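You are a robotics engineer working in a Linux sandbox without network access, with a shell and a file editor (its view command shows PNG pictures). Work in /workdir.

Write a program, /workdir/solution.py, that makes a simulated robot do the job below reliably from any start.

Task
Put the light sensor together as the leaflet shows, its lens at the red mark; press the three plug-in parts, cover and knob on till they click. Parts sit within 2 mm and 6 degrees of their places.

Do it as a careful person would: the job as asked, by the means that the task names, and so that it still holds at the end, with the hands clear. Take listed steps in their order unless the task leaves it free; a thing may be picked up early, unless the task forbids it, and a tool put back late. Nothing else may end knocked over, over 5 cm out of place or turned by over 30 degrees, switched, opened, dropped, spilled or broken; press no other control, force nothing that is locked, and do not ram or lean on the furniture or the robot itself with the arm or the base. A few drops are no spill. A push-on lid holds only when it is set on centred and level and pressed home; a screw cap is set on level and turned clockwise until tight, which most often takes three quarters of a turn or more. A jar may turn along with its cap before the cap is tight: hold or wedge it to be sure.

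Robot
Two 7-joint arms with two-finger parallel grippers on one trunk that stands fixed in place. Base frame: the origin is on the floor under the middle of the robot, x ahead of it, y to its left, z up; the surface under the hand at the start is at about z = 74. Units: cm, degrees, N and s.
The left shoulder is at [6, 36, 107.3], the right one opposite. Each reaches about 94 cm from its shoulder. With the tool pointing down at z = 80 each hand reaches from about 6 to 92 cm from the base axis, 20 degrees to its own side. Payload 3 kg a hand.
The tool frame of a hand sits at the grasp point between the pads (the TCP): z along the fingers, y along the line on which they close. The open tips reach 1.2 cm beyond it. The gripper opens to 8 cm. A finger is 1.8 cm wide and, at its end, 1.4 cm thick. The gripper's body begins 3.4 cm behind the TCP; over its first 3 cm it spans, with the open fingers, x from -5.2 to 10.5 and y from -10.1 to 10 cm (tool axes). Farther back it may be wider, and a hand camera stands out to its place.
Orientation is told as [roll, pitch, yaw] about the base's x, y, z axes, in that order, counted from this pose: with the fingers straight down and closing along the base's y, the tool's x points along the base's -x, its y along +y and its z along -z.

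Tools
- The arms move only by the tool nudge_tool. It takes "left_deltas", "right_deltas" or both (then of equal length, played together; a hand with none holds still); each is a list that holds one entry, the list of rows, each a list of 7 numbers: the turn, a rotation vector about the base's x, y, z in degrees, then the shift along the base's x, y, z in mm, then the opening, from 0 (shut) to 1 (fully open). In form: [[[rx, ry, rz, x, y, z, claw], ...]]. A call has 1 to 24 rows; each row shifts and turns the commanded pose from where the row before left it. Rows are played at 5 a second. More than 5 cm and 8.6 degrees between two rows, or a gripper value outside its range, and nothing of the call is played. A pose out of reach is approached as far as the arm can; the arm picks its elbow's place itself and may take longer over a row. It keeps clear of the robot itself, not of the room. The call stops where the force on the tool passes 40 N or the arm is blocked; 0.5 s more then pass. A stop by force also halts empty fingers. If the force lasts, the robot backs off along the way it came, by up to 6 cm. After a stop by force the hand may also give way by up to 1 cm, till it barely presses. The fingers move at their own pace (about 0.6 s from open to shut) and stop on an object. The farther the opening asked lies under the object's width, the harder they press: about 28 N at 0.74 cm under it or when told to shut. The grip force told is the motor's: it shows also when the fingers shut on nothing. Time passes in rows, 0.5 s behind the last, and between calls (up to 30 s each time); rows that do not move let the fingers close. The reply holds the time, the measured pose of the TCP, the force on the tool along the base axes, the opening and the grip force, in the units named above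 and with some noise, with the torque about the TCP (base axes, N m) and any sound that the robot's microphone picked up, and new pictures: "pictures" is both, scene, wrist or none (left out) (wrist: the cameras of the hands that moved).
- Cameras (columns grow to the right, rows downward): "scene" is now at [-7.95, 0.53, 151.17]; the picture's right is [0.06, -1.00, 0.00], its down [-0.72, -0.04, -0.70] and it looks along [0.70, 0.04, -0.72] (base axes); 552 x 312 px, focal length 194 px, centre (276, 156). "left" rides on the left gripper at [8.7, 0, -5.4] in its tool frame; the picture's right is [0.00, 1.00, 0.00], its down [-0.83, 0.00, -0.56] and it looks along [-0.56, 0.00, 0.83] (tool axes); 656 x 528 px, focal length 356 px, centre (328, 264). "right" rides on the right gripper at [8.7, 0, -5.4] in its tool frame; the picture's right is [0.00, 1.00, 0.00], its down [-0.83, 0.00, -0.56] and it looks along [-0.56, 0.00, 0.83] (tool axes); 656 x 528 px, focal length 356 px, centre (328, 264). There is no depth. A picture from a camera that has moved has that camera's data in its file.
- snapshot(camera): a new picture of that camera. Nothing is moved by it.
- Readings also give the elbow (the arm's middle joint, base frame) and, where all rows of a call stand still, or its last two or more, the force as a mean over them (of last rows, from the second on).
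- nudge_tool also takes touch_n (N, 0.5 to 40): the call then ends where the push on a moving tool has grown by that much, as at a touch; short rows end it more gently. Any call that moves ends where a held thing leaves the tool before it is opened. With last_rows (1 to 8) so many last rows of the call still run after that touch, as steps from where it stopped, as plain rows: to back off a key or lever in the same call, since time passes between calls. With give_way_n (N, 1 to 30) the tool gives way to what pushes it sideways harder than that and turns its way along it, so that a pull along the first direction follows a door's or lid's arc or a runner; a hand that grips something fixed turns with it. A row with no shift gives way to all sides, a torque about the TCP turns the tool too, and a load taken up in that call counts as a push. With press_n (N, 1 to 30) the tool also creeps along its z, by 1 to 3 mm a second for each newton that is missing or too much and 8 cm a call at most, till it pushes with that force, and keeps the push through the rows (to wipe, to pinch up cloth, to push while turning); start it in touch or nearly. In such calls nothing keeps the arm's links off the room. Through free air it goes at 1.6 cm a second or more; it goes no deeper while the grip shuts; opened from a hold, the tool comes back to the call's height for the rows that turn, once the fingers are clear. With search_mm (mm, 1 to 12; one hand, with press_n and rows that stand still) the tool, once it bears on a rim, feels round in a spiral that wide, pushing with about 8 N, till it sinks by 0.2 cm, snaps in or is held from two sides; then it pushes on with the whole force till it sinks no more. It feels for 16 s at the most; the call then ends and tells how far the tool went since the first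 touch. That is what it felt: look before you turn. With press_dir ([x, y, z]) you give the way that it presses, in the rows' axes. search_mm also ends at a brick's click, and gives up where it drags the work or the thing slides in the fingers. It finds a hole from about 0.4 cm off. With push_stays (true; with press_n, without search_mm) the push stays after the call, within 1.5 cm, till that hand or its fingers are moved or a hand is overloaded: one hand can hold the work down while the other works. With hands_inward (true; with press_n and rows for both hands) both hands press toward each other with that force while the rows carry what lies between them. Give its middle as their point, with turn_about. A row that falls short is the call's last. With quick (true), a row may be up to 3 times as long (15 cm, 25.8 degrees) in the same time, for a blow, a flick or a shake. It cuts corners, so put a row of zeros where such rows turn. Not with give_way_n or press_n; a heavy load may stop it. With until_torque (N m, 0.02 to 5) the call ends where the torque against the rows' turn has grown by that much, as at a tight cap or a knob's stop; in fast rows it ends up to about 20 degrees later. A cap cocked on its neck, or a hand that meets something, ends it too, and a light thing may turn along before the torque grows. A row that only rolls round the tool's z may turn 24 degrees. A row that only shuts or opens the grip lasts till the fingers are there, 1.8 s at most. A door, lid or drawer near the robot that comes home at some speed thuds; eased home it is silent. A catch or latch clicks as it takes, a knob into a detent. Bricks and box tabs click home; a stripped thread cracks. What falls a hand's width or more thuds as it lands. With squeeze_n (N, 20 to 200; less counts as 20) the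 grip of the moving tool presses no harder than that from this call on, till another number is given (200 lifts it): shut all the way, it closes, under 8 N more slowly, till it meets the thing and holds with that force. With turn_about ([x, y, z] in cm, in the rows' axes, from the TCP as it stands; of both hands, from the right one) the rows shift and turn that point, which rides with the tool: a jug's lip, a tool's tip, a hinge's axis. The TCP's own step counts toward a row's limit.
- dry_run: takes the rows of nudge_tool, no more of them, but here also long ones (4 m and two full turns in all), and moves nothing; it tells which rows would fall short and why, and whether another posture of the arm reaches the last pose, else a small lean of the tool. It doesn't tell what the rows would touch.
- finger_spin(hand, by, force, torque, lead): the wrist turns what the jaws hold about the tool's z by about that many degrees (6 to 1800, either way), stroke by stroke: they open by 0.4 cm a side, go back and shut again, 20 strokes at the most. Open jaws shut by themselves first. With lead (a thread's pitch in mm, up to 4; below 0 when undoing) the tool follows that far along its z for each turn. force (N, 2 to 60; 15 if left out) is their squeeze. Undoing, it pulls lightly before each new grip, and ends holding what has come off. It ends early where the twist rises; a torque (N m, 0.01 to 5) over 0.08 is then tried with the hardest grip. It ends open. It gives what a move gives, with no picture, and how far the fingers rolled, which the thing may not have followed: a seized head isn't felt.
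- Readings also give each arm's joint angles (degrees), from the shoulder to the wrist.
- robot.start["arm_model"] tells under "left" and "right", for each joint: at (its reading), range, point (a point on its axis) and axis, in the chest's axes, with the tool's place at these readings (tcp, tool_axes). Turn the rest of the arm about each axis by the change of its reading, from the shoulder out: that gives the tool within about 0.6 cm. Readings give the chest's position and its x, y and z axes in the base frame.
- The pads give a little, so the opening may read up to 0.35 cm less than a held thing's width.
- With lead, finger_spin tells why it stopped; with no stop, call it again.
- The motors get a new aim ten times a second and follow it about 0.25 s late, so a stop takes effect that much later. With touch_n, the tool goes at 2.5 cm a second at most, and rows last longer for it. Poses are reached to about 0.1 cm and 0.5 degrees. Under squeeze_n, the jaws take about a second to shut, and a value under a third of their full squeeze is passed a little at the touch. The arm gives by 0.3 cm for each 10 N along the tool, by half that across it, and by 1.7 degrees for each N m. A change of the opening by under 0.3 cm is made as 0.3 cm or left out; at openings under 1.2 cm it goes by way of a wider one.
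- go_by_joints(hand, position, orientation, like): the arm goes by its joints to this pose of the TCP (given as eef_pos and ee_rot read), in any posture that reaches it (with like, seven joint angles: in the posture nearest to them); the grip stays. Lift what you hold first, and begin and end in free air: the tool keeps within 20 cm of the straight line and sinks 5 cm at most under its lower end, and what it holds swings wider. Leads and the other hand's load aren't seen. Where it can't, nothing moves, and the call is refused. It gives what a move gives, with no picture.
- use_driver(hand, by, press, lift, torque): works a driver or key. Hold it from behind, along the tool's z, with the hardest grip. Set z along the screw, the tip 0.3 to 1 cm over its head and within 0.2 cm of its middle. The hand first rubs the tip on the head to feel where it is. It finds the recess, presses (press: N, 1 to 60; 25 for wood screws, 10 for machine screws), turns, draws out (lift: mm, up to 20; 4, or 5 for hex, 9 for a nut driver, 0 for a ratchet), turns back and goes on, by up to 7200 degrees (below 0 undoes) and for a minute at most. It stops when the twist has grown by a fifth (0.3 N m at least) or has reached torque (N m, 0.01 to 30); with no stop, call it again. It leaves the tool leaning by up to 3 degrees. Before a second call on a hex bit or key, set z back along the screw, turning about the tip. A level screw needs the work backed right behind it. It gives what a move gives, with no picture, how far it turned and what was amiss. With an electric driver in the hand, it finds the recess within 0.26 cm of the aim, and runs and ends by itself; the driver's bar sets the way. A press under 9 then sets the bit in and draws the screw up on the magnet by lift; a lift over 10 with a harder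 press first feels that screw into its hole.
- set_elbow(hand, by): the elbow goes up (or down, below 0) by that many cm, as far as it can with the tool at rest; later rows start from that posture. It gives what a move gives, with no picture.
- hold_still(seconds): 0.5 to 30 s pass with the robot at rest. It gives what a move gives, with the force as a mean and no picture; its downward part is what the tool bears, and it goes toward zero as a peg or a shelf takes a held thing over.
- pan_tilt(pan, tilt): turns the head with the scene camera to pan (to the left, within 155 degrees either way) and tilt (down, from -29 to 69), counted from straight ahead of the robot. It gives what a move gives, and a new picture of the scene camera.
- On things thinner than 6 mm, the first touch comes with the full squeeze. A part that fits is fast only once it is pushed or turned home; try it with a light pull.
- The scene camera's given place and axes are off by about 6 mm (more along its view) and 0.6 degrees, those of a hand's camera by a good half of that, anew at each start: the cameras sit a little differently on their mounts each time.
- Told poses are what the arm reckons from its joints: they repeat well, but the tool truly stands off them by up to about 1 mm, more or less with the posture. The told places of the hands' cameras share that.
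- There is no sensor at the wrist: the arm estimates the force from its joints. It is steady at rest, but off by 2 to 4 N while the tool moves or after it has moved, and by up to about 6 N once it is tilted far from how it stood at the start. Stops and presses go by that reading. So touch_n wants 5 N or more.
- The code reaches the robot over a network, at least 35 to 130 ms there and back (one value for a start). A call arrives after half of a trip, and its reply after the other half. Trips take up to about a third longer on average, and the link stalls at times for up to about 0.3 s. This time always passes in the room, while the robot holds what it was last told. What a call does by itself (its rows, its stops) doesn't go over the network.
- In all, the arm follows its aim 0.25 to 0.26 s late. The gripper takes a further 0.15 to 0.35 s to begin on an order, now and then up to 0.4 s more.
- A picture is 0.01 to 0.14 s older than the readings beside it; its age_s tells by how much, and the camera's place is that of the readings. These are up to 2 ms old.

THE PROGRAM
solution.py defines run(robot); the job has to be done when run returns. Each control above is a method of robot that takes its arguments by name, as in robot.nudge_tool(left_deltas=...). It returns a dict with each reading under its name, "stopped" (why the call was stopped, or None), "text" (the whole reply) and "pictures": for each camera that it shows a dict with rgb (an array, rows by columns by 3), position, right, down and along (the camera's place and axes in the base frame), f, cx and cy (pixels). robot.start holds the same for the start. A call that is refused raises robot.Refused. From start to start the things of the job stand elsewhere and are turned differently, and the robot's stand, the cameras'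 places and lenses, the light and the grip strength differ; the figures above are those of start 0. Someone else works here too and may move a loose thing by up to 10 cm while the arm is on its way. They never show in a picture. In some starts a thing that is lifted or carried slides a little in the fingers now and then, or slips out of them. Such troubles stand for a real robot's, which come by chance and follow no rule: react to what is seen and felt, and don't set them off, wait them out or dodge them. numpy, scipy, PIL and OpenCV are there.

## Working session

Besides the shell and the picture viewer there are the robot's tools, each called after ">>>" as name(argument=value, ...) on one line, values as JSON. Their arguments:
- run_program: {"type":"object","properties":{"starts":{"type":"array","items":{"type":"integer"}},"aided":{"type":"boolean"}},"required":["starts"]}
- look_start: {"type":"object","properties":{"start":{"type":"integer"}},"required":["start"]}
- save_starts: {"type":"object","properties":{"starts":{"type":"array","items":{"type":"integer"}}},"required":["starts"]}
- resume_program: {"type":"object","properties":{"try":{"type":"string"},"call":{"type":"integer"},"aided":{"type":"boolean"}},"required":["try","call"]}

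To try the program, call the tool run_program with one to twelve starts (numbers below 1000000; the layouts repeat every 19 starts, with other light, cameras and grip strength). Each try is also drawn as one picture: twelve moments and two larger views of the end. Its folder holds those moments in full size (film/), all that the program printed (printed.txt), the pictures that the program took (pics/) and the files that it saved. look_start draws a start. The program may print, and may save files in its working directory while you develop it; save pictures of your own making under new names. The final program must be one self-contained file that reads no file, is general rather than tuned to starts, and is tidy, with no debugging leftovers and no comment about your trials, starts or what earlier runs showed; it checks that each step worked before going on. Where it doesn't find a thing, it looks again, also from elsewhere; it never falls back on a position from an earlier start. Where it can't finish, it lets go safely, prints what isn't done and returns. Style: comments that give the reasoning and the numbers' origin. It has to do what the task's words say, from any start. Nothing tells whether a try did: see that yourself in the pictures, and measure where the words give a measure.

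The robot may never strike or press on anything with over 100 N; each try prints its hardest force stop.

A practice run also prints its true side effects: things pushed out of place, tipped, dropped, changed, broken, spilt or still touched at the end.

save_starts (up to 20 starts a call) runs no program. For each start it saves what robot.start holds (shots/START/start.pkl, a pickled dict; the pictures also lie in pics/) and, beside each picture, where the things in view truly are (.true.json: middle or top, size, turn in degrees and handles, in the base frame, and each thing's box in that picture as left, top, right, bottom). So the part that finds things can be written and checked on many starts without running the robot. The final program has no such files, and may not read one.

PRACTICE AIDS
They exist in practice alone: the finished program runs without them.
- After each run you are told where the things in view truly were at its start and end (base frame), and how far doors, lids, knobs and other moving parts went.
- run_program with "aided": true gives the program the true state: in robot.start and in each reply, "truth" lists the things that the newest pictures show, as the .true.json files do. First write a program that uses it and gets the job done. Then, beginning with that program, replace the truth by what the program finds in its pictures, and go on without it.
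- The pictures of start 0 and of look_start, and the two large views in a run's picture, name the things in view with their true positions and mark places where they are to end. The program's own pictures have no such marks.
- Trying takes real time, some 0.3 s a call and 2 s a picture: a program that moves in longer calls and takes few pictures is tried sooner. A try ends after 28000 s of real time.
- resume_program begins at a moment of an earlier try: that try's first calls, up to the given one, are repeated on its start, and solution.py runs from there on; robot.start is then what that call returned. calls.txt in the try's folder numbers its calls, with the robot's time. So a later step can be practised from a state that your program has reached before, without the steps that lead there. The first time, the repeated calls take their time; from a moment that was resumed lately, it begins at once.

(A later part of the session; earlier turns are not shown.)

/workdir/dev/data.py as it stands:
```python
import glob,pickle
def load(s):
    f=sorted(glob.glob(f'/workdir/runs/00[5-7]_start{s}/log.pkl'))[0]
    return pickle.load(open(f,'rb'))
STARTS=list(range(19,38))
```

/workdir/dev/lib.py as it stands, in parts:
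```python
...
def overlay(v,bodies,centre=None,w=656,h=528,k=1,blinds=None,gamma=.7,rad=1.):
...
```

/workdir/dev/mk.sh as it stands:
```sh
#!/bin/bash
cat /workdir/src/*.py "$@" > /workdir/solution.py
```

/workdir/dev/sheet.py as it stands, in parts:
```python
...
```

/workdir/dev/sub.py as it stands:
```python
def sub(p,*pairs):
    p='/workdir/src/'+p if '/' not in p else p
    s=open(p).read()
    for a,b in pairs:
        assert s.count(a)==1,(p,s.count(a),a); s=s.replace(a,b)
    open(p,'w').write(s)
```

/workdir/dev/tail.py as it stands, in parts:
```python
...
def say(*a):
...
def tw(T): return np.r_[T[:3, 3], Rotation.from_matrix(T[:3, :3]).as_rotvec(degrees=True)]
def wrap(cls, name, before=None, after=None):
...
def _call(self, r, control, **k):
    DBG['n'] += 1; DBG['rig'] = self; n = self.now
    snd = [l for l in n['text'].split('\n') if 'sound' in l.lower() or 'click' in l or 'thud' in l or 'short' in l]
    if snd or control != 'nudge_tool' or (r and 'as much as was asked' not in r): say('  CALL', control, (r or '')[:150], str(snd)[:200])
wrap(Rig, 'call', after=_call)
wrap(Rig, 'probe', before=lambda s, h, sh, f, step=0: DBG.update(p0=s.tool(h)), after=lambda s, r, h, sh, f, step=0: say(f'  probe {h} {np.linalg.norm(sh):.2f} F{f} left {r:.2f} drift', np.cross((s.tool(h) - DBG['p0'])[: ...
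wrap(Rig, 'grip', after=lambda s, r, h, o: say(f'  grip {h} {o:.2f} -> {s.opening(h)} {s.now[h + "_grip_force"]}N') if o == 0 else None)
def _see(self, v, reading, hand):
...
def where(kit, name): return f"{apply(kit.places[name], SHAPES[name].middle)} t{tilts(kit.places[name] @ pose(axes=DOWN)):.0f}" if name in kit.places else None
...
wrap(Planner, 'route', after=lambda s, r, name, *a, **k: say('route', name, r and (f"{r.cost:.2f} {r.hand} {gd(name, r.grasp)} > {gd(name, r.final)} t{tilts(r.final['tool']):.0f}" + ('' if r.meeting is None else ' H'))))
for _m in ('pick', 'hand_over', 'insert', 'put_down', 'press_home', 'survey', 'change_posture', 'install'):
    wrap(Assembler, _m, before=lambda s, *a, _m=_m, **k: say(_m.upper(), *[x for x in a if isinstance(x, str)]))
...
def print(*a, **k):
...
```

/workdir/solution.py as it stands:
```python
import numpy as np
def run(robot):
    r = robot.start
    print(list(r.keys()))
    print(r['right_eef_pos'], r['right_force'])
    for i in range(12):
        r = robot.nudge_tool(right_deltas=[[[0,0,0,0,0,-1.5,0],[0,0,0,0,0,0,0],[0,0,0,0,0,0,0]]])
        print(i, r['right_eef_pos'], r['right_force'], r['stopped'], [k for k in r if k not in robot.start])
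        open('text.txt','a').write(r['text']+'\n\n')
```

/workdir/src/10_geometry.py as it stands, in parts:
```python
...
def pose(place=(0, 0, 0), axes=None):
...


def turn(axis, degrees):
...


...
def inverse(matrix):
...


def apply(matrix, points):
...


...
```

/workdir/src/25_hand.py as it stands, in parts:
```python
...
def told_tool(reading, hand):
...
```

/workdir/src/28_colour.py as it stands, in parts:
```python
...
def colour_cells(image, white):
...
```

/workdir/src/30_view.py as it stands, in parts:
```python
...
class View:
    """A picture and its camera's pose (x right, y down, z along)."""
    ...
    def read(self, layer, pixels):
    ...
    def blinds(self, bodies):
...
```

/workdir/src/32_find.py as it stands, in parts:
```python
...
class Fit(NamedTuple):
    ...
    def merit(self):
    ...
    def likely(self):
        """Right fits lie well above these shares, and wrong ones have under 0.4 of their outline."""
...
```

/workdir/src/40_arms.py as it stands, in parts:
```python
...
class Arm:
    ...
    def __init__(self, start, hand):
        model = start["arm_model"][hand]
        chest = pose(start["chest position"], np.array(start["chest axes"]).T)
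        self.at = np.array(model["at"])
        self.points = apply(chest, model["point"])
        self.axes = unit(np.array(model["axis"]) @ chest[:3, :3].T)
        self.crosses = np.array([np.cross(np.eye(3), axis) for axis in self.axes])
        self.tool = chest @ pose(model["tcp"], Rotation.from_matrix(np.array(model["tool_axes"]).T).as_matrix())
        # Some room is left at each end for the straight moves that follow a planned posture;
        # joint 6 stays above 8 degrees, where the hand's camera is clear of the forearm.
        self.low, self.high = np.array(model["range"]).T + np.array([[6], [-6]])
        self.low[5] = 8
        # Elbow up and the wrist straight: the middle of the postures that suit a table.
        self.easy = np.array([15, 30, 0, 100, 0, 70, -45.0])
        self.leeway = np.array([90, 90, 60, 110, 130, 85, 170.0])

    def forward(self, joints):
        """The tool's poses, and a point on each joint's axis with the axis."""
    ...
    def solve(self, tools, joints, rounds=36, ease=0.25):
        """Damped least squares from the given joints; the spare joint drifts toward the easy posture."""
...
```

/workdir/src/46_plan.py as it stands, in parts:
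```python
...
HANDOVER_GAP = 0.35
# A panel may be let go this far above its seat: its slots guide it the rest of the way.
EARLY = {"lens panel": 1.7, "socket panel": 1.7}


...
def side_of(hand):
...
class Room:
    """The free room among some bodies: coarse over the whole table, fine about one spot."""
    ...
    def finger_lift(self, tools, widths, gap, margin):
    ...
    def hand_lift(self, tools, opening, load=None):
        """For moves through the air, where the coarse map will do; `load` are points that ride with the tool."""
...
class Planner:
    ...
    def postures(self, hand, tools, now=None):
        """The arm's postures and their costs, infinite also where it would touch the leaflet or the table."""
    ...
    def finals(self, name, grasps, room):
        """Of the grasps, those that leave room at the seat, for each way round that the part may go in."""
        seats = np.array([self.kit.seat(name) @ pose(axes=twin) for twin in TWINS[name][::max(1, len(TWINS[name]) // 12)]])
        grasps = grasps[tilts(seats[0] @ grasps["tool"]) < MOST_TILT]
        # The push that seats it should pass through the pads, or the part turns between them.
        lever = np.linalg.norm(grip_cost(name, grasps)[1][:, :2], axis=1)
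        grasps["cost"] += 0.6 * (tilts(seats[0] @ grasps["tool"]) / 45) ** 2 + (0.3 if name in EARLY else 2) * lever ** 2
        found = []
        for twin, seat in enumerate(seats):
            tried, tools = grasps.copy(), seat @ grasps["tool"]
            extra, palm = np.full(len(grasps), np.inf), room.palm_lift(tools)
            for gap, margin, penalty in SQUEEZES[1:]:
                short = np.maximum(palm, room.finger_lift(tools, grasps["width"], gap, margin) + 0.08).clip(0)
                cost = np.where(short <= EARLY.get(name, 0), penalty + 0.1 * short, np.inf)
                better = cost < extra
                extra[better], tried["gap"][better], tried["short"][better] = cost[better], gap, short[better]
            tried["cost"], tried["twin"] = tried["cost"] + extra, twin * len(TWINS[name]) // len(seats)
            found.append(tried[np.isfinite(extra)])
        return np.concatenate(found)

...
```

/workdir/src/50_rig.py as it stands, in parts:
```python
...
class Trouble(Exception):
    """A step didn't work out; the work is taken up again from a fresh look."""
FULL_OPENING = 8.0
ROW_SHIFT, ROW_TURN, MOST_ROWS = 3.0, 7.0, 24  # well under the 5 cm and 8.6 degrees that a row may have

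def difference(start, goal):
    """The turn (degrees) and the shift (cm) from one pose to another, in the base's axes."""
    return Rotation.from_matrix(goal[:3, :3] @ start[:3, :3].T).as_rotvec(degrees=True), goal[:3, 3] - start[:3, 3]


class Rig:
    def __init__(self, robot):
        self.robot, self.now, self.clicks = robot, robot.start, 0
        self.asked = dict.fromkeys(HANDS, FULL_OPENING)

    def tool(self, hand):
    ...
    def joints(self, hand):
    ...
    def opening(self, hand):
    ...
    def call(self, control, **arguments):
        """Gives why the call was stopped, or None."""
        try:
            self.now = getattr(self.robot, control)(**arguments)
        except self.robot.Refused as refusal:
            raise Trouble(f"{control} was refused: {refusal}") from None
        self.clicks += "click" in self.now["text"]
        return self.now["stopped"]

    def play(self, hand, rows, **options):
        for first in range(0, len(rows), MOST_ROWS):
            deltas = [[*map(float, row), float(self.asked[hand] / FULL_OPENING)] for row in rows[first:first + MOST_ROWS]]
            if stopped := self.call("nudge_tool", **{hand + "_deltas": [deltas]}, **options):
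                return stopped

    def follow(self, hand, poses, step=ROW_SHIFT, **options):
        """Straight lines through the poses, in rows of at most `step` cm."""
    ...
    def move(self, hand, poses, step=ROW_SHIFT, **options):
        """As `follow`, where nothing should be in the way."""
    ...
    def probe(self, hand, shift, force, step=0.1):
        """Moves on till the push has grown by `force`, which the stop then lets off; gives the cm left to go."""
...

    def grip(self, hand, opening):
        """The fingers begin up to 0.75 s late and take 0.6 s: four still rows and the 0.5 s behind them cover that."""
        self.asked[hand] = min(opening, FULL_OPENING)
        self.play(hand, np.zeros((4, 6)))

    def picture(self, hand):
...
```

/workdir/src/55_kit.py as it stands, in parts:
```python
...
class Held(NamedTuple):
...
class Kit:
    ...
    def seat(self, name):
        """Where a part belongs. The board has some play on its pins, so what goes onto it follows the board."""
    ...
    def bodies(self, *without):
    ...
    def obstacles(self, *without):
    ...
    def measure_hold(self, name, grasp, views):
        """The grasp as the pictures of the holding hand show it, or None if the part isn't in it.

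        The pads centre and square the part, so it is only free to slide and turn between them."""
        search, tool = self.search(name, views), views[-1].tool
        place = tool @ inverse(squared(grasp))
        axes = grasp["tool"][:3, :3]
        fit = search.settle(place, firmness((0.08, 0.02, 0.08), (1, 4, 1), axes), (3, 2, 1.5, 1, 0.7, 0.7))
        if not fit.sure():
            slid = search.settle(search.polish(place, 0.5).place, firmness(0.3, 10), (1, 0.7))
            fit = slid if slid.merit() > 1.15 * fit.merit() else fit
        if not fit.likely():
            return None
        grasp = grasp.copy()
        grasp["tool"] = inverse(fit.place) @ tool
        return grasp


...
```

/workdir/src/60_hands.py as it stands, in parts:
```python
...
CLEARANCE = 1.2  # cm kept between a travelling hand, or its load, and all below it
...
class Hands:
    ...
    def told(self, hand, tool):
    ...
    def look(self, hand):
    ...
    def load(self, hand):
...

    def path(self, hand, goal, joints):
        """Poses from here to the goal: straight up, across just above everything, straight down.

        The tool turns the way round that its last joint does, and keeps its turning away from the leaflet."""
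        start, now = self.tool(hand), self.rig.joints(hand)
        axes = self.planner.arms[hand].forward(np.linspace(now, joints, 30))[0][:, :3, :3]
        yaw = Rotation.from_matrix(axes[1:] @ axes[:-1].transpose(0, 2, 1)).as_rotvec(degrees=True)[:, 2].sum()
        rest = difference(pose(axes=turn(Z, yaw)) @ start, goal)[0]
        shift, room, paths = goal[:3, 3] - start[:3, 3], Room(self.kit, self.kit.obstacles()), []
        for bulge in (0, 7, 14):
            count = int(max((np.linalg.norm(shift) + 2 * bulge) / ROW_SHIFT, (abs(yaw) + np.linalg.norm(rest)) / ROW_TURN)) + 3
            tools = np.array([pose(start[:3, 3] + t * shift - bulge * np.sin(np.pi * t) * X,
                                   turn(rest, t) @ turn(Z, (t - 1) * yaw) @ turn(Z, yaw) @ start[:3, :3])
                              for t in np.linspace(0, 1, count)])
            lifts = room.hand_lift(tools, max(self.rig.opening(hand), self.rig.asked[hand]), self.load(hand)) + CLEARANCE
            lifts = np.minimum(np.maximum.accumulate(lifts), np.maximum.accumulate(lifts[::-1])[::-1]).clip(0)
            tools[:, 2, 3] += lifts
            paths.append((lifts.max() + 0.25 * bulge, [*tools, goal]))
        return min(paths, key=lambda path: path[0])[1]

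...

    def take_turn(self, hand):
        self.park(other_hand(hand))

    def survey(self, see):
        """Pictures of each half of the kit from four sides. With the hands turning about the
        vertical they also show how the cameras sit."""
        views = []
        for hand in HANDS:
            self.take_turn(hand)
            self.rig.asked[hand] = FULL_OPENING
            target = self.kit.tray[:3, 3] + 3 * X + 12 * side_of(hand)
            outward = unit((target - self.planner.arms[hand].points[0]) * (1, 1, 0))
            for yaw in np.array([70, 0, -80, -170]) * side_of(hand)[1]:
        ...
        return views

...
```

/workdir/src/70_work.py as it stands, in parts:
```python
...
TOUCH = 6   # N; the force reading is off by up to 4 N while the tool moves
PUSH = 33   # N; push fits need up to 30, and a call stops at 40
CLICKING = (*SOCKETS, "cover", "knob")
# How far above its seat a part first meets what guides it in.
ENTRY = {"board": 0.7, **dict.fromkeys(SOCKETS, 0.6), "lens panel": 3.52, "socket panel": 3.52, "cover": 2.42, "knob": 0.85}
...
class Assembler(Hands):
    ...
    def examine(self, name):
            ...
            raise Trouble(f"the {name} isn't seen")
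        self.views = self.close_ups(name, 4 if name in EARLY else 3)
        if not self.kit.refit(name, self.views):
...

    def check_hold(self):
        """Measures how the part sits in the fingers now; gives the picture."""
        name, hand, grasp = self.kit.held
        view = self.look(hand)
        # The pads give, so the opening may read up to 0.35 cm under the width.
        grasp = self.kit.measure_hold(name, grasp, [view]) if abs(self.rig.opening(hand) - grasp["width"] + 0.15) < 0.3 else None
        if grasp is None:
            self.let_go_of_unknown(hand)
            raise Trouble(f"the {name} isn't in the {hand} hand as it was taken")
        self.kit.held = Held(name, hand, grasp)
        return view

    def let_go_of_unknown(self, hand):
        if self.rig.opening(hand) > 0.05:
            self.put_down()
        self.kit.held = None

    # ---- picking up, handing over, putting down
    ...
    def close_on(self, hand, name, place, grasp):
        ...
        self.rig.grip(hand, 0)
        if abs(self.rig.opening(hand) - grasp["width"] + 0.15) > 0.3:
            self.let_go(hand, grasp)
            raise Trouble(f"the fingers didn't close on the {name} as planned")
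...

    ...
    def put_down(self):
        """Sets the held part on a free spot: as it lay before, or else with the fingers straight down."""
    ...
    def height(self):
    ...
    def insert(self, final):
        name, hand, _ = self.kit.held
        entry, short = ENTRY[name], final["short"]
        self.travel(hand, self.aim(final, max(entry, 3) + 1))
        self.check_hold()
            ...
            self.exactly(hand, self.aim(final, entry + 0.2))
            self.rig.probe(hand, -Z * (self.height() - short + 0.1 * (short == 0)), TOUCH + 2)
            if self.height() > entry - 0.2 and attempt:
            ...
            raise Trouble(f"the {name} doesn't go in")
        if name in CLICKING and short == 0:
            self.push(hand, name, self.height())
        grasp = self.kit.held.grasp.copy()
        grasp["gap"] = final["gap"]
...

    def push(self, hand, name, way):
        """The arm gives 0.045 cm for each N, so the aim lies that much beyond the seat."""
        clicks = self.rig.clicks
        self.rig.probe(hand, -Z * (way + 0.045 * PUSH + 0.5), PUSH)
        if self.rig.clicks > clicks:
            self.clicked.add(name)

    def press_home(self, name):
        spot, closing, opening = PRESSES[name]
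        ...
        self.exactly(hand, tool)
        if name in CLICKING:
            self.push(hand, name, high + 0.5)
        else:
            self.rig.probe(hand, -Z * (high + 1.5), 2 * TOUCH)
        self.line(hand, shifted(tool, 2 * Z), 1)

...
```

```bash
cd /workdir && cat >> dev/lib.py <<'EOF'
def shots(run):
    d=glob.glob(f'/workdir/runs/{run}*')[0]
    return {s['n']:s for s in pickle.load(open(d+'/shots.pkl','rb'))}
def shot_view(s):
    rgb=cv2.imdecode(s['jpg'],1)[...,::-1].copy(); v=View({**s['reading'],'pictures':{s['hand']:{**s['pic'],'rgb':rgb}}},s['hand'],s['mount']); v.slack=s['slack']; v.raw=rgb
    v.white=s['white']; v.cells=colour_cells(v.image,v.white); return v
def shot_kit(s):
    k=Kit(s['tray']); k.base,k.leaflet,k.places,k.seated=s['base'],s['leaflet'],dict(s['places']),list(s['seated']); return k
def shot_bodies(s,v):
    b=shot_kit(s).bodies()
    if s['held']:
        n,h,g=s['held']; b.append((SHAPES[n],(v.tool if h==v.source else v.tools[h])@inverse(g['tool'])))
    return b
EOF
cat > dev/v.py <<'EOF'
# v.py RUN n n n ... : overlays of logged pictures (zoomed on the TCP with z)
from lib import *
S=shots(sys.argv[1]); ims=[]; k=1; raw=False
for a in sys.argv[2:]:
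    if a[0]=='z': k=float(a[1:]); continue
    if a=='r': raw=not raw; continue
    s=S[int(a)]; v=shot_view(s); b=shot_bodies(s,v)
    c=None if k==1 else apply(v.tool,(0,0,1.5))
    im=overlay(v,[] if raw else b,c,k=k,blinds=v.blinds(b),rad=.7 if k==1 else 1,gamma=.8)
    cv2.putText(im,a,(5,20),0,.7,(0,0,255),2); ims.append(im)
while len(ims)%3 and len(ims)>3: ims.append(ims[0]*0)
cv2.imwrite('/workdir/dev/o.png',np.vstack([np.hstack(ims[i:i+3]) for i in range(0,len(ims),3)]))
EOF
cd dev && python v.py 009 129 z3 129 179 127 294 95 && python - <<'EOF'
from lib import *
S=shots('009')
st=pickle.load(open(glob.glob('/workdir/shots/*/start.pkl')[0],'rb'))
for h in HANDS:
    m=st['arm_model'][h]; print(h, np.array(m['range']).tolist()); print(np.array(m['axis']).round(2).tolist()); print(m['at'])
arms={h:Arm(st,h) for h in HANDS}
for n,s in list(S.items())[::3]:
    h=s['hand']; T=told_tool(s['reading'],h); j=np.array(s['reading'][h+'_joint angles'])
    print(n,h[0],T[:3,3].round(0),j.round(0),arms[h].postures([T],j)[0][0].round(0))
EOF
```

```text
left [[-164.0, 164.0], [-99.0, 99.0], [-164.0, 164.0], [6.0, 174.0], [-164.0, 164.0], [-33.0, 179.0], [-209.0, 119.0]]
[[0.0, 0.0, -1.0], [0.09, 1.0, 0.0], [0.49, -0.05, -0.87], [0.18, 0.98, 0.05], [-0.86, 0.13, 0.49], [0.15, 0.99, -0.0], [-0.0, 0.0, 1.0]]
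[5.37, -29.8, 5.92, 149.01, 3.38, 60.68, 8.91]
right [[-164.0, 164.0], [-99.0, 99.0], [-164.0, 164.0], [6.0, 174.0], [-164.0, 164.0], [-33.0, 179.0], [-209.0, 119.0]]
[[0.0, 0.0, 1.0], [-0.43, 0.9, 0.0], [-0.02, -0.01, 1.0], [-0.52, 0.86, -0.0], [0.69, 0.42, -0.59], [-0.51, 0.86, 0.0], [0.0, 0.0, -1.0]]
[25.29, -1.1, 5.75, 127.03, 0.13, 54.05, 31.0]
23 l [70. 10. 86.] [-111.  -50.  133.  104.   25.   28.   46.] [ 50.  39. -27. 105. -10.  26.  68.]
29 l [74. 12. 81.] [-123.  -65.  128.   81.   55.   61.  -96.] [  6.  51.  17.  84. -18.  48. -60.]
50 r [ 65. -15.  86.] [-31.  50.  59. 105. -55.  60. -38.] [ -2.  32.  24. 108. -24.  46. -55.]
61 r [ 65. -16.  79.] [-25.  52.  47. 106. -53.  46. -10.] [ -6.  41.  25. 108. -28.  36. -24.]
71 r [ 69. -16.  85.] [ -21.   71.   63.   69.  -46.   93. -142.] [   0.   53.   23.   72.  -11.   82. -158.]
87 r [69. -1. 82.] [ -4.  62.  46.  80. -48.  59. -38.] [ 11.  52.  23.  82. -23.  51. -49.]
103 r [69. -0. 87.] [ -4.  58.  50.  80. -52.  66. -64.] [ 14.  46.  22.  83. -26.  56. -75.]
111 l [67.  8. 83.] [-108.  -60.  121.   99.   72.   55.  -76.] [  6.  40.  18. 105. -11.  30. -31.]
127 l [68.  8. 81.] [-115.  -59.  126.   95.   73.   60. -108.] [  1.  44.  24. 100.  -4.  33. -69.]
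137 l [54.  1. 82.] [ -92.  -50.  123.  113.   68.   56. -128.] [  8.  33.  26. 119.  -7.  31. -84.]
153 l [54.  0. 77.] [-101.  -54.  130.  105.   64.   62. -156.] [  19.   39.   16.  110.    6.   39. -123.]
163 l [54.  1. 82.] [ -92.  -52.  122.  113.   69.   57. -128.] [  8.  33.  26. 118.  -8.  31. -83.]
177 l [54.  0. 77.] [-100.  -56.  128.  105.   66.   64. -155.] [  20.   40.   15.  110.    5.   39. -122.]
184 r [54. -9. 84.] [-46.  57.  62. 127.  12.  31.   7.] [ -5.  31.  22. 122.  62.  52. -24.]
203 r [69.  2. 83.] [ -0.  60.  44.  78. -42.  57. -39.] [ 13.  52.  23.  80. -20.  51. -49.]
227 l [70.  3. 84.] [-117.  -64.  125.   80.   64.   70. -123.] [  8.  50.  23.  83.  -9.  51. -90.]
245 l [68.  2. 84.] [-98. -76. 107.  92.  83.  65. -39.] [ 19.  41.  11.  98. -12.  32.   6.]
253 r [ 77. -21.  82.] [-14.  62.  40.  72. -38.  65.  28.] [ -1.  55.  18.  73. -16.  59.  19.]
259 r [ 77. -21.  80.] [-22.  66.  48.  78. -52.  60. -15.] [ -5.  54.  22.  80. -24.  50. -27.]
276 r [ 68. -22.  82.] [-43.  61.  60. 105. -56.  50. -48.] [ -8.  37.  20. 109.  -4.  34. -78.]
292 r [ 69. -21.  78.] [-37.  66.  59.  99. -67.  58. -93.] [ -12.   46.   26.  103.  -30.   39. -110.]
299 l [56.  8. 82.] [-120.  -55.  129.  123.  122.  106.   32.] [-14.  42.  27. 120.  85.  60.  23.]
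322 l [69. -3. 82.] [ 27.  60.  13.  62. -26.  69. -45.] [ 26.  60.  13.  62. -26.  69. -45.]
347 r [70. -3. 84.] [-127.  -54.  142.   82.   48.   61. -120.] [  7.  49.  23.  85.  -9.  50. -92.]
365 r [68. -2. 84.] [-99. -76. 108.  88.  70.  64.  29.] [ 45.  44. -17.  93.   5.  39.  59.]
374 l [63.  9. 82.] [ 19.  33.   7. 113. -24.  30.  75.] [ 40.  34. -13. 113.  -2.  28.  60.]
383 r [63. 10. 80.] [ -94.  -80.  114.   80.   64.   57. -139.] [ 40.  51.   0.  84. -21.  41. -98.]
399 l [59.  6. 85.] [-34.  59.  57. 109.   7.  45. -70.] [ -5.  40.  26. 107.  45.  56. -93.]
418 l [54.  2. 82.] [-30.  59.  57. 116.   7.  37. -69.] [  9.  37.  16. 112.  56.  54. -98.]
442 r [68. -4. 84.] [-97. -84. 101.  90.  80.  70.  26.] [ 44.  43. -17.  95.   4.  39.  58.]
```

View /workdir/dev/o.png

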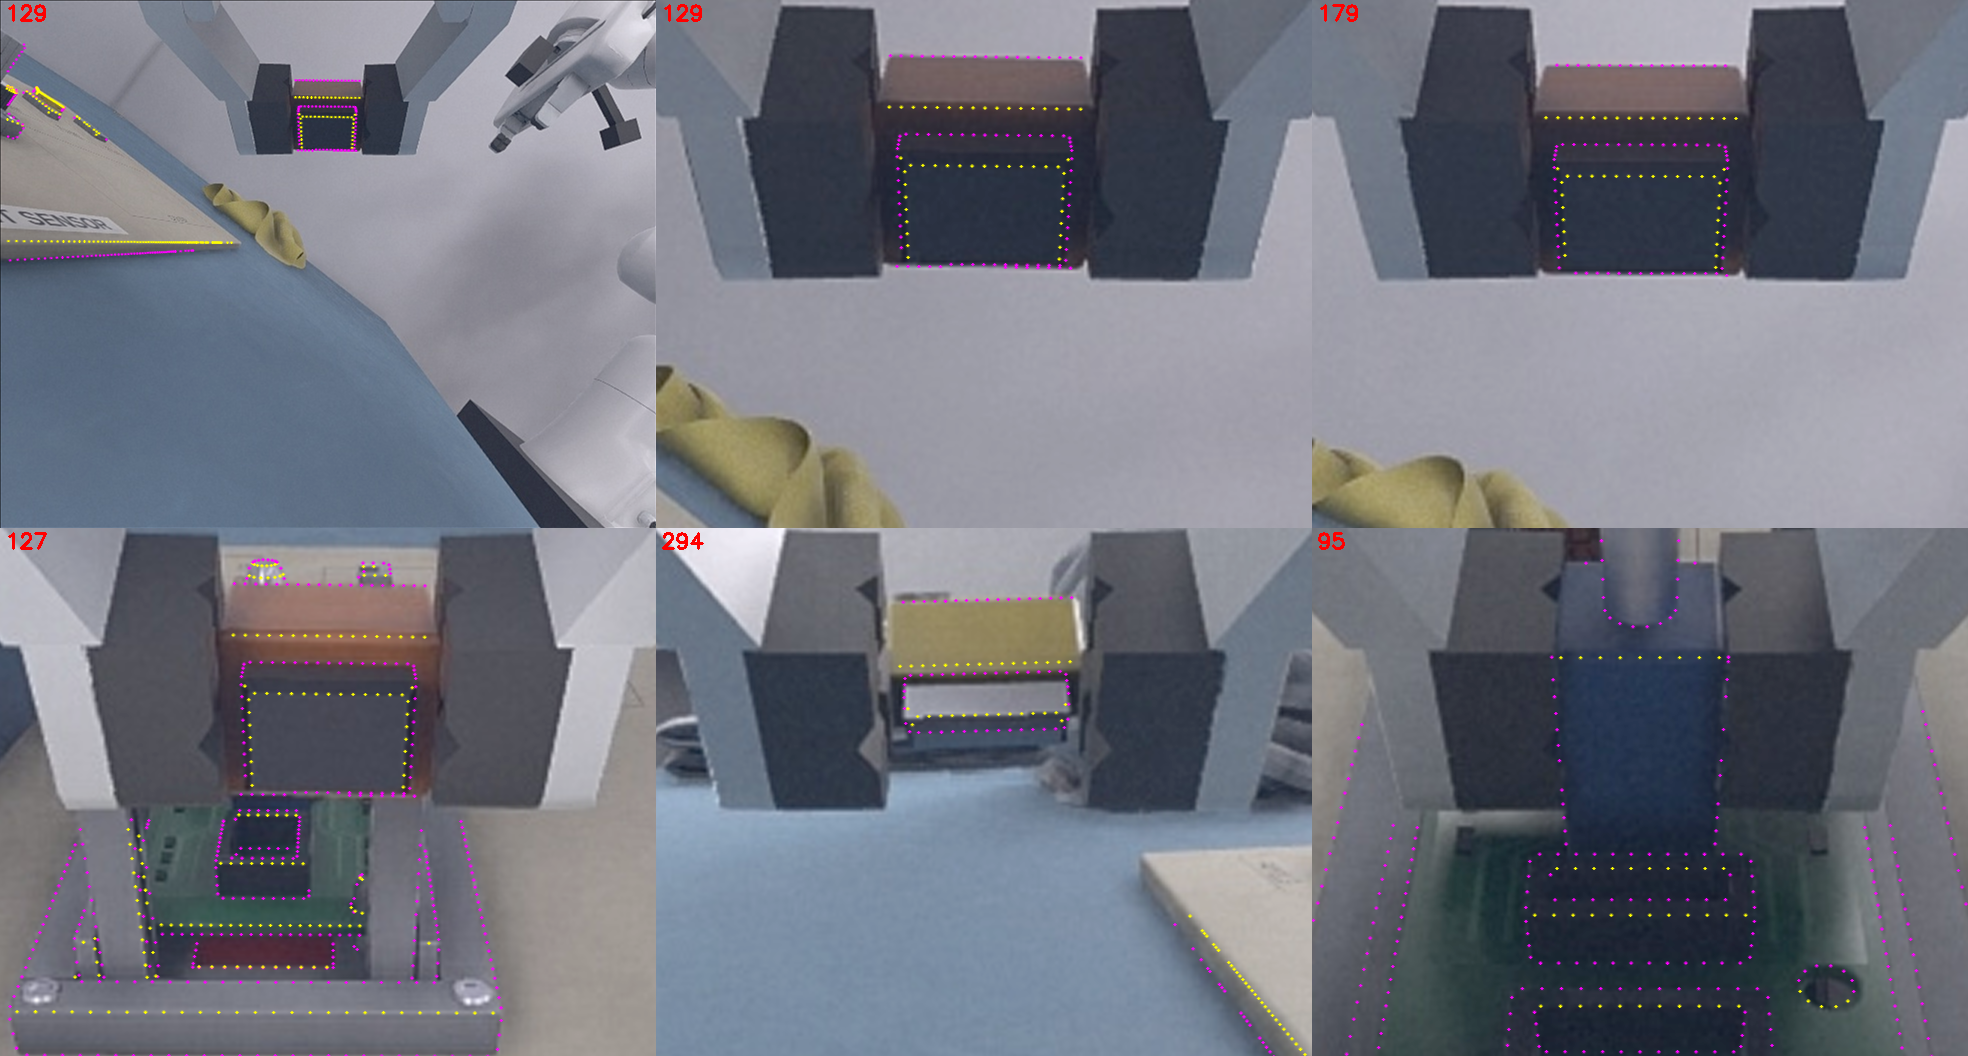

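```bash
cd /workdir && cat > dev/e6.py <<'EOF'
def run(robot):
    np.set_printoptions(precision=0, suppress=True)
    rig = Rig(robot); arms={h:Arm(robot.start,h) for h in HANDS}
    for h in HANDS:
        rest=pose(np.array([56,0,99])+56*side_of(h),DOWN)
        like=arms[h].postures([rest])[0][0]
        rig.call("go_by_joints",hand=h,position=rest[:3,3].tolist(),orientation=[0,0,0],like=like.tolist())
        print(h,like,rig.joints(h),rig.now['t'])
    h='left'
    r=robot.dry_run(left_deltas=[[[0,0,30,100,-400,-50,1],[0,0,30,10,-40,-50,1]]]); print({k:v for k,v in r.items() if k not in robot.start or k=='text'})
    r=robot.dry_run(left_deltas=[[[0,0,30,100,-400,-50,1],[0,0,250,10,-40,-50,1]]]); print({k:v for k,v in r.items() if k not in robot.start or k=='text'})
    rest=pose(np.array([56,56,99]),DOWN)
    for P,yaw in (((69,0,88),0),((69,0,88),80),((69,0,88),-60),((74,-10,88),-140),((60,20,88),-30),((56,56,99),0),((69,0,88),0)):
        T=pose(P,turn(Z,yaw)@DOWN); rig.follow(h,[T]); print(P,yaw,rig.joints(h),arms[h].postures([T])[0][0])
    rig.call('set_elbow',hand=h,by=20); print(rig.joints(h))
EOF
cat src/00* src/10* src/20* src/25* src/40* src/50* > solution.py; echo 'def side_of(hand): return Y if hand=="left" else -Y' >> solution.py; cat dev/e6.py >> solution.py
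```

```text
(no output)
```

>>> run_program(starts=[1])

```text
start 1: the program ran to its end; ended at 33 s after 12 calls; force stops 0; side effects: none; picture: runs/011_start1/film.png
truly, at the start (base frame, cm): lens panel middle [66.5, 16.0, 75.2], turned 148.0 degrees; socket panel middle [77.6, 8.8, 75.7], turned 161.0 degrees; circuit board middle [73.5, 11.5, 77.7], turned -90.0 degrees; relay middle [68.0, 7.2, 75.5], turned 0.0 degrees; blade fuse middle [76.7, -20.7, 75.1], turned -38.0 degrees; terminal plug middle [63.9, 9.5, 75.3], turned -25.0 degrees; sensor cover middle [78.1, -3.4, 76.1], turned -96.0 degrees; trimmer knob middle [69.8, -9.5, 75.4], turned -12.0 degrees; grey t-shirt middle [65.7, 46.7, 78.4], its own corners (two of the hem, then the upper outer ends) [[66.6, 37.3, 74.4], [63.8, 47.8, 74.2], [78.6, 38.7, 75.2], [59.7, 39.8, 74.1]], the middle of its top edge [68.9, 57.8, 74.4], 12% lying open; yellow cloth middle [61.6, -47.9, 75.7], its own corners [[71.7, -45.4, 74.8], [69.6, -53.4, 74.1], [56.4, -51.5, 74.1], [56.7, -37.9, 74.1]], 29% lying open; sensor base middle [69.0, -1.0, 76.7], turned -90.0 degrees; sensor kit board middle [69.0, -1.0, 75.1], turned -90.0 degrees
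truly, at the end (base frame, cm): lens panel middle [66.5, 16.0, 75.2], turned 148.0 degrees; socket panel middle [77.6, 8.8, 75.7], turned 161.0 degrees; circuit board middle [73.5, 11.5, 77.7], turned -90.0 degrees; relay middle [68.0, 7.2, 75.5], turned 0.0 degrees; blade fuse middle [76.7, -20.7, 75.1], turned -38.0 degrees; terminal plug middle [63.9, 9.5, 75.3], turned -25.0 degrees; sensor cover middle [78.1, -3.4, 76.1], turned -96.0 degrees; trimmer knob middle [69.8, -9.5, 75.4], turned -12.0 degrees; sensor base middle [69.0, -1.0, 76.7], turned -90.0 degrees; sensor kit board middle [69.0, -1.0, 75.1], turned -90.0 degrees; yellow cloth middle [61.6, -47.9, 75.7], its own corners [[71.7, -45.4, 74.8], [69.6, -53.4, 74.1], [56.4, -51.5, 74.1], [56.7, -37.9, 74.1]], 29% lying open; sensor leaflet middle [97.2, 2.8, 87.3], turned -92.0 degrees
left [ -8.   4. -14. 126.   1.  50. -23.] [-10.   4. -12. 126.   1.  50. -23.] 1.8
right [ -8.   4. -14. 126.   1.  50. -23.] [ -9.   4. -13. 126.   1.  50. -22.] 4.3
{'text': 'every row is in reach', 'every row is in reach': ''}
{'text': 'left hand would fall short: row 2 (row 2: joint 7 at its end (1 is at the shoulder); short by 3.6 cm and 141.0 degrees; another posture of the arm reaches the last pose)', 'left hand would fall short': 'row 2 (row 2: joint 7 at its end (1 is at the shoulder); short by 3.6 cm and 141.0 degrees; another posture of the arm reaches the last pose)'}
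(69, 0, 88) 0 [26. 44.  5. 82. -4. 54. 32.] [ 40.  45. -14.  82.  12.  55.  23.]
(69, 0, 88) 80 [ 37.  44.  -9.  82.   8.  55. 106.] [ 53.  49. -31.  81.  27.  58.  96.]
(69, 0, 88) -60 [ 18.  45.  16.  82. -13.  55. -23.] [ 35.  44.  -7.  82.   6.  54. -33.]
(74, -10, 88) -140 [ 27.  75.  23.  28. -23.  79. -92.] [  34.   81.    1.   14.   -1.   84. -106.]
(60, 20, 88) -30 [  8.  19.   8. 125.  -4.  36. -11.] [ 28.  19. -11. 124.   6.  37. -18.]
(56, 56, 99) 0 [-13.   4.  -9. 126.   1.  50. -23.] [ -8.   4. -14. 126.   1.  50. -23.]
(69, 0, 88) 0 [24. 44.  7. 82. -6. 55. 33.] [ 40.  45. -14.  82.  12.  55.  23.]
[24. 44.  7. 82. -6. 54. 33.]
```

```bash
cd /workdir && python - <<'EOF'
exec(open('/workdir/dev/sub.py').read())
sub('50_rig.py',
('''        self.robot, self.now, self.clicks = robot, robot.start, 0''','''        self.robot, self.now, self.clicks = robot, robot.start, 0'''),
('''        self.clicks += "click" in self.now["text"]
''','''        self.clicks += any(sound in str(self.now.get("heard")) for sound in ("snap", "click"))
'''),
('''    def play(self, hand, rows, **options):
        for first in range(0, len(rows), MOST_ROWS):
            deltas = [[*map(float, row), float(self.asked[hand] / FULL_OPENING)] for row in rows[first:first + MOST_ROWS]]
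            if stopped := self.call("nudge_tool", **{hand + "_deltas": [deltas]}, **options):
                return stopped
''','''    def deltas(self, hand, rows):
        return {hand + "_deltas": [[[*map(float, row), float(self.asked[hand] / FULL_OPENING)] for row in rows]]}

    def play(self, hand, rows, **options):
        for first in range(0, len(rows), MOST_ROWS):
            if stopped := self.call("nudge_tool", **self.deltas(hand, rows[first:first + MOST_ROWS]), **options):
                return stopped

    def in_reach(self, hand, poses):
        """Whether the arm, with its elbow where it happens to be, can follow the poses."""
        poses = poses[::-(len(poses) // MOST_ROWS + 1)][::-1]
        rows = [np.r_[spin, 10 * shift] for spin, shift in map(difference, [self.tool(hand), *poses], poses)]
        return "fall short" not in self.robot.dry_run(**self.deltas(hand, rows))["text"]
'''),
('''    def grip(self, hand, opening):''','''    def push(self, hand, way):
        """Pushes down, a few N at a time, till something clicks, and lets off; `way` cm should be free before that."""
        start, clicks, bias, aim = self.tool(hand), self.clicks, self.now[hand + "_force"][2], 0
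        while self.clicks == clicks and self.now[hand + "_force"][2] - bias < MOST_PUSH and aim < way + 2.5:
            aim += PUSH_STEP
            if self.play(hand, [(0, 0, 0, 0, 0, -10 * PUSH_STEP), np.zeros(6)]):
                return self.clicks > clicks  # a stop lets off by itself
        self.play(hand, [(0, 0, 0, 0, 0, 10 * (aim - (start - self.tool(hand))[2, 3]) / 3)] * 3)
        return self.clicks > clicks

    def grip(self, hand, opening):'''),
('''

def difference(''','''MOST_PUSH, PUSH_STEP = 32, 0.2  # N and cm: push fits need up to 30 N, and the arm gives 0.045 cm for each


def difference('''))
sub('40_arms.py',('''        self.low[5] = 8
''','''        self.low[3], self.low[5] = 25, 8
'''),('''        # joint 6 stays above 8 degrees, where the hand's camera is clear of the forearm.''','''        # the elbow stays a little bent, and joint 6 where the hand's camera is clear of the forearm.'''))
sub('46_plan.py',
('''# A panel may be let go this far above its seat: its slots guide it the rest of the way.
EARLY = {"lens panel": 1.7, "socket panel": 1.7}
''','''PANELS = ("lens panel", "socket panel")
'''),
('''(0.3 if name in EARLY else 2) * lever ** 2
''','''(0.3 if name in PANELS else 2) * lever ** 2
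        # A panel may be let go well above its seat, since its slots guide it; the others only when all but in.
        early, rate = (1.7, 0.1) if name in PANELS else (0.3, 3)
'''),
('''                short = np.maximum(palm, room.finger_lift(tools, grasps["width"], gap, margin) + 0.08).clip(0)
                cost = np.where(short <= EARLY.get(name, 0), penalty + 0.1 * short, np.inf)
                better = cost < extra
                extra[better], tried["gap"][better], tried["short"][better] = cost[better], gap, short[better]
''','''                short = np.maximum(palm, room.finger_lift(tools, grasps["width"], gap, margin))
                cost = np.where(short <= early, penalty + rate * (short + 0.15).clip(0), np.inf)
                better = cost < extra
                extra[better], tried["gap"][better], tried["short"][better] = cost[better], gap, short[better].clip(0)
'''))
sub('55_kit.py',
('''or None if the part isn't in it.

        The pads centre and square the part, so it is only free to slide and turn between them."""''','''which may be hardly at all in its own shade.

        The pads centre and square the part, so it is only free to slide and turn between them."""'''),
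('''            fit = slid if slid.merit() > 1.15 * fit.merit() else fit
        if not fit.likely():
            return None
''','''            fit = slid if slid.likely() and slid.merit() > 1.15 * fit.merit() + 0.2 else fit
'''))
s=open('src/60_hands.py').read()
a=s.index('    def path('); b=s.index('    def take_turn')
s=s[:a]+'''    def path(self, hand, goal, yaw=0):
        """Poses from here to the goal: straight up, across just above everything, straight down.

        The tool turns by `yaw` about the vertical and the short way for the rest; the path bends
        away from the leaflet where that keeps it lower."""
        start = self.tool(hand)
        rest = difference(pose(axes=turn(Z, yaw)) @ start, goal)[0]
        shift, room, paths = goal[:3, 3] - start[:3, 3], Room(self.kit, self.kit.obstacles()), []
        for bulge in (0, 7, 14):
            count = int(max((np.linalg.norm(shift) + 2 * bulge) / ROW_SHIFT, (abs(yaw) + np.linalg.norm(rest)) / ROW_TURN)) + 3
            tools = np.array([pose(start[:3, 3] + t * shift - bulge * np.sin(np.pi * t) * X,
                                   turn(rest, t) @ turn(Z, t * yaw) @ start[:3, :3]) for t in np.linspace(0, 1, count)])
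            lifts = room.hand_lift(tools, max(self.rig.opening(hand), self.rig.asked[hand]), self.load(hand)) + CLEARANCE
            lifts = np.minimum(np.maximum.accumulate(lifts), np.maximum.accumulate(lifts[::-1])[::-1]).clip(0)
            tools[:, 2, 3] += lifts
            paths.append((lifts.max() + 0.25 * bulge, [self.told(hand, tool) for tool in (*tools, goal)]))
        return min(paths, key=lambda path: path[0])[1]

    def travel(self, hand, goal):
        """Turns the way round that the arm's planned posture asks; where a joint would run out, it unwinds first."""
        arm = self.planner.arms[hand]
        for unwound in (False, True):
            (joints,), (cost,) = self.planner.postures(hand, [goal], self.rig.joints(hand))
            if np.isinf(cost):
                break
            axes = arm.forward(np.linspace(self.rig.joints(hand), joints, 30))[0][:, :3, :3]
            yaw = Rotation.from_matrix(axes[1:] @ axes[:-1].transpose(0, 2, 1)).as_rotvec(degrees=True)[:, 2].sum()
            path = self.path(hand, goal, yaw)
            if self.rig.in_reach(hand, path):
                return self.rig.move(hand, path)
            if not unwound:
                self.unwind(hand, arm.solve(pose(self.rest_place(hand), goal[:3, :3])[None], [joints])[0][0])
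        raise Trouble(f"the {hand} arm can't reach there")

    def rest_place(self, hand):
        """Out of the other hand's way, and far enough from the shoulder that its joints don't line up."""
        return np.array([63, 0, self.kit.table + 25]) + 58 * side_of(hand)

    def unwind(self, hand, joints):
        """Goes to the resting place, and there, far from everything, by the joints into a posture."""
        self.rig.move(hand, self.path(hand, pose(self.rest_place(hand), self.tool(hand)[:3, :3])))
        goal = self.planner.arms[hand].forward(joints)[0][0]
        angles = Rotation.from_matrix(goal[:3, :3] @ DOWN).as_euler("xyz", degrees=True)
        self.rig.call("go_by_joints", hand=hand, position=goal[:3, 3].tolist(), orientation=angles.tolist(), like=joints.tolist())

    def park(self, hand):
        if np.linalg.norm(self.tool(hand)[:3, 3] - self.rest_place(hand)) > 3:
            self.unwind(hand, self.planner.arms[hand].postures([pose(self.rest_place(hand), DOWN)])[0][0])

'''+s[b:]
s=s.replace('''        views = []
        for hand in HANDS:
            self.take_turn(hand)
''','''        views = []
        for hand in HANDS:
            self.take_turn(hand)
            self.park(hand)
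''')
open('src/60_hands.py','w').write(s)
sub('70_work.py',
('''PUSH = 33   # N; push fits need up to 30, and a call stops at 40
''',''),
('4 if name in EARLY else 3','4 if name in PANELS else 3'),
('''        view = self.look(hand)
        # The pads give, so the opening may read up to 0.35 cm under the width.
        grasp = self.kit.measure_hold(name, grasp, [view]) if abs(self.rig.opening(hand) - grasp["width"] + 0.15) < 0.3 else None
        if grasp is None:
            self.let_go_of_unknown(hand)
            raise Trouble(f"the {name} isn't in the {hand} hand as it was taken")
        self.kit.held = Held(name, hand, grasp)
        return view

    def let_go_of_unknown(self, hand):
        if self.rig.opening(hand) > 0.05:
            self.put_down()
        self.kit.held = None
''','''        view = self.look(hand)
        if not self.grips(hand, grasp):
            if self.rig.opening(hand) > 0.05:
                self.put_down()
            self.kit.held = None
            raise Trouble(f"the {name} isn't in the {hand} hand as it was taken")
        self.kit.held = Held(name, hand, self.kit.measure_hold(name, grasp, [view]))

    def grips(self, hand, grasp):
        """The pads give, so the opening may read up to 0.35 cm under the width."""
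        return max(grasp["width"] - 0.45, 0.05) < self.rig.opening(hand) < grasp["width"] + 0.15
'''),
('''in the fingers now; gives the picture."""''','''in the fingers now."""'''),
('''        if abs(self.rig.opening(hand) - grasp["width"] + 0.15) > 0.3:
''','''        if not self.grips(hand, grasp):
'''),
('''        entry, short = ENTRY[name], final["short"]
''','''        entry, short, clicks = ENTRY[name], final["short"], self.rig.clicks
'''),
('''self.rig.probe(hand, -Z * (self.height() - short + 0.1 * (short == 0)), TOUCH + 2)''','''self.rig.probe(hand, -Z * (self.height() - short + 0.15), TOUCH + 2)'''),
('''        if name in CLICKING and short == 0:
            self.push(hand, name, self.height())
''','''        if name in CLICKING and short < 0.1 and (self.rig.clicks > clicks or self.rig.push(hand, self.height() - 1)):
            self.clicked.add(name)
'''),
('''    def push(self, hand, name, way):
        """The arm gives 0.045 cm for each N, so the aim lies that much beyond the seat."""
        clicks = self.rig.clicks
        self.rig.probe(hand, -Z * (way + 0.045 * PUSH + 0.5), PUSH)
        if self.rig.clicks > clicks:
            self.clicked.add(name)

''',''),
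('''        if name in CLICKING:
            self.push(hand, name, high + 0.5)
        else:
            self.rig.probe(hand, -Z * (high + 1.5), 2 * TOUCH)
''','''        if name not in CLICKING:
            self.rig.probe(hand, -Z * (high + 1.5), 2 * TOUCH)
        elif self.rig.push(hand, high + 0.5):
            self.clicked.add(name)
'''))
sub('/workdir/dev/tail.py',
("""snd = [l for l in n['text'].split('\\n') if 'sound' in l.lower() or 'click' in l or 'thud' in l or 'short' in l]""","""snd = [l for l in n['text'].split('\\n') if 'heard' in l or 'short' in l]"""),
("if snd or control != 'nudge_tool' or","if snd or"),
("'change_posture', ",""),
("wrap(Rig, 'grip',","""wrap(Rig, 'push', before=lambda s, h, w: DBG.update(p0=s.tool(h)), after=lambda s, r, h, w: say(f'  push {h} way {w:.2f} {r} moved', (s.tool(h) - DBG['p0'])[:3, 3], 'maxF', DBG.pop('F', 0), s.now[h + '_force']))
def _reach(s, r, h, p):
    DBG['n'] += 1
    if not r: say('  NOREACH', h, tw(p[-1]), s.joints(h))
wrap(Rig, 'in_reach', after=_reach)
wrap(Rig, 'grip',"""),
("n = self.now\n","n = self.now; DBG['F'] = max(DBG.get('F', 0), n['left_force'][2], n['right_force'][2])\n"))
EOF
dev/mk.sh dev/tail.py && python -c "import solution"; cd dev; cat p1.py; cat t8.py
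```

```text
exec(open('/workdir/dev/lib.py').read())
class K:
    def seat(self,name): return self.base@pose(SEATS[name])
def desc(name,g,P=None):
    c=g['clamp'][:3,1]; t=g['tool']; ar=.2/max(1e-3,grip_cost(name,np.array([g]))[0][0])
    return f"{'xyz'[np.abs(c).argmax()]}{g['width']:.1f} a{ar:.2f} g{g['gap']:.2f}"+(f" t{tilts(P@t):.0f}" if P is not None else '')
verbose=len(sys.argv)>1 and sys.argv[1]=='v'
for s in [int(a) for a in sys.argv[1+verbose:]] or STARTS:
    log,vs,T,B=scene(s); tr=truth(log); found=pickle.load(open(f'dev/found{s}.pkl','rb'))
    k=K(); k.tray,k.base,k.table=T,B,T[2,3]-.8; k.leaflet=find_leaflet(vs,T)[1]
    st=log[0]['reading']; pl=Planner(k,{h:Arm(st,h) for h in HANDS}); line=f'{s}'; dz={}
    for n in list(found):
        if np.linalg.norm(vs_truth(n,found[n],tr[TN[n]])[0])>.4: del found[n]
        elif (f:=laid_flat(n,found[n],T)) is not None: dz[n]=(apply(found[n],SHAPES[n].middle)-apply(f,SHAPES[n].middle))[2]; found[n]=f
    for name in SEATS:
        if name in found:
            t0=time.time(); P=found.pop(name)
            bodies=[(SHAPES['tray'],T),(SHAPES['base'],B),(LEAFLET,k.leaflet),(BYSTANDERS,T)]+[(SHAPES[n],p) for n,p in found.items()]
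            g=pl.picks(name,P,bodies); t1=time.time(); holds={h:pl.with_arm(h,g,P@g['tool']) for h in HANDS}; t2=time.time()
            r=pl.route(name,holds,bodies); t3=time.time()
            if verbose: print(s,name,len(g),[len(x) for x in holds.values()],r and (f'{r.cost:.2f}',r.hand,desc(name,r.grasp,P),desc(name,r.final,k.seat(name)),f"{r.final['short']:.2f}",None if r.meeting is None else int(r.meeting[2,3]-k.table)),f'{t1-t0:.1f} {t2-t1:.1f} {t3-t2:.1f}',flush=True)
            line+=f" {name[:3]}:"+(f"{r.cost:.1f}{'' if r.meeting is None else 'H'}" if r else f"--({min([x['cost'].min() if len(x) else 99 for x in holds.values()]):.1f})")
        found[name]=k.seat(name)
    print(line,'|',' '.join(f'{n[:2]}{d*100:.0f}' for n,d in dz.items()),flush=True)
exec(open('/workdir/dev/lib.py').read())
for s in [int(a) for a in sys.argv[1:]] or STARTS:
    log=load(s); tr=truth(log); t=time.time(); vs=[mkview(p) for p in log if p['tag']=='survey']
    k=Kit(find_tray([mkview(p) for p in log[:3]])[1]); k.calibrate(vs); t1=time.time()
    w=Assembler.__new__(Assembler); w.kit=k; w.find_all(vs); line=f'{s}'
    for name in MAIN_STUFF:
        if name not in k.places: line+=f' {name}:NONE'; continue
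        S=k.search(name,vs); S.focus(apply(k.places[name],SHAPES[name].middle),7); f=S.settle(k.places[name]); d,dt=vs_truth(name,k.places[name],tr[TN[name]])
        line+=f' {name[:2]}:{f.colour*100:.0f}/{f.outline*100:.0f}'+(f'[d{np.linalg.norm(d):.1f} t{dt:.0f}]' if np.linalg.norm(d)>.3 or abs(dt)>4 else '')
    print(line,round(t1-t),round(time.time()-t1),flush=True)
    pickle.dump({n:inverse(k.tray)@p for n,p in k.places.items()},open(f'dev/rel{s}.pkl','wb'))
```

```bash
cd /workdir && python - <<'EOF'
exec(open('/workdir/dev/sub.py').read())
sub('50_rig.py',('aim < way + 2.5:','aim < way + 1.1 * MOST_PUSH * GIVE:'),
('MOST_PUSH, PUSH_STEP = 32, 0.2  # N and cm: push fits need up to 30 N, and the arm gives 0.045 cm for each','''MOST_PUSH, PUSH_STEP = 32, 0.2  # N and cm; push fits need up to 30 N, and a call stops at 40
GIVE = 0.045  # cm for each N, the arm and the pads together'''))
sub('70_work.py',('self.height() - 1)','self.height())'))
EOF
dev/mk.sh dev/tail.py && python -c "import solution"; rm -f log.txt
```

```text
(no output)
```

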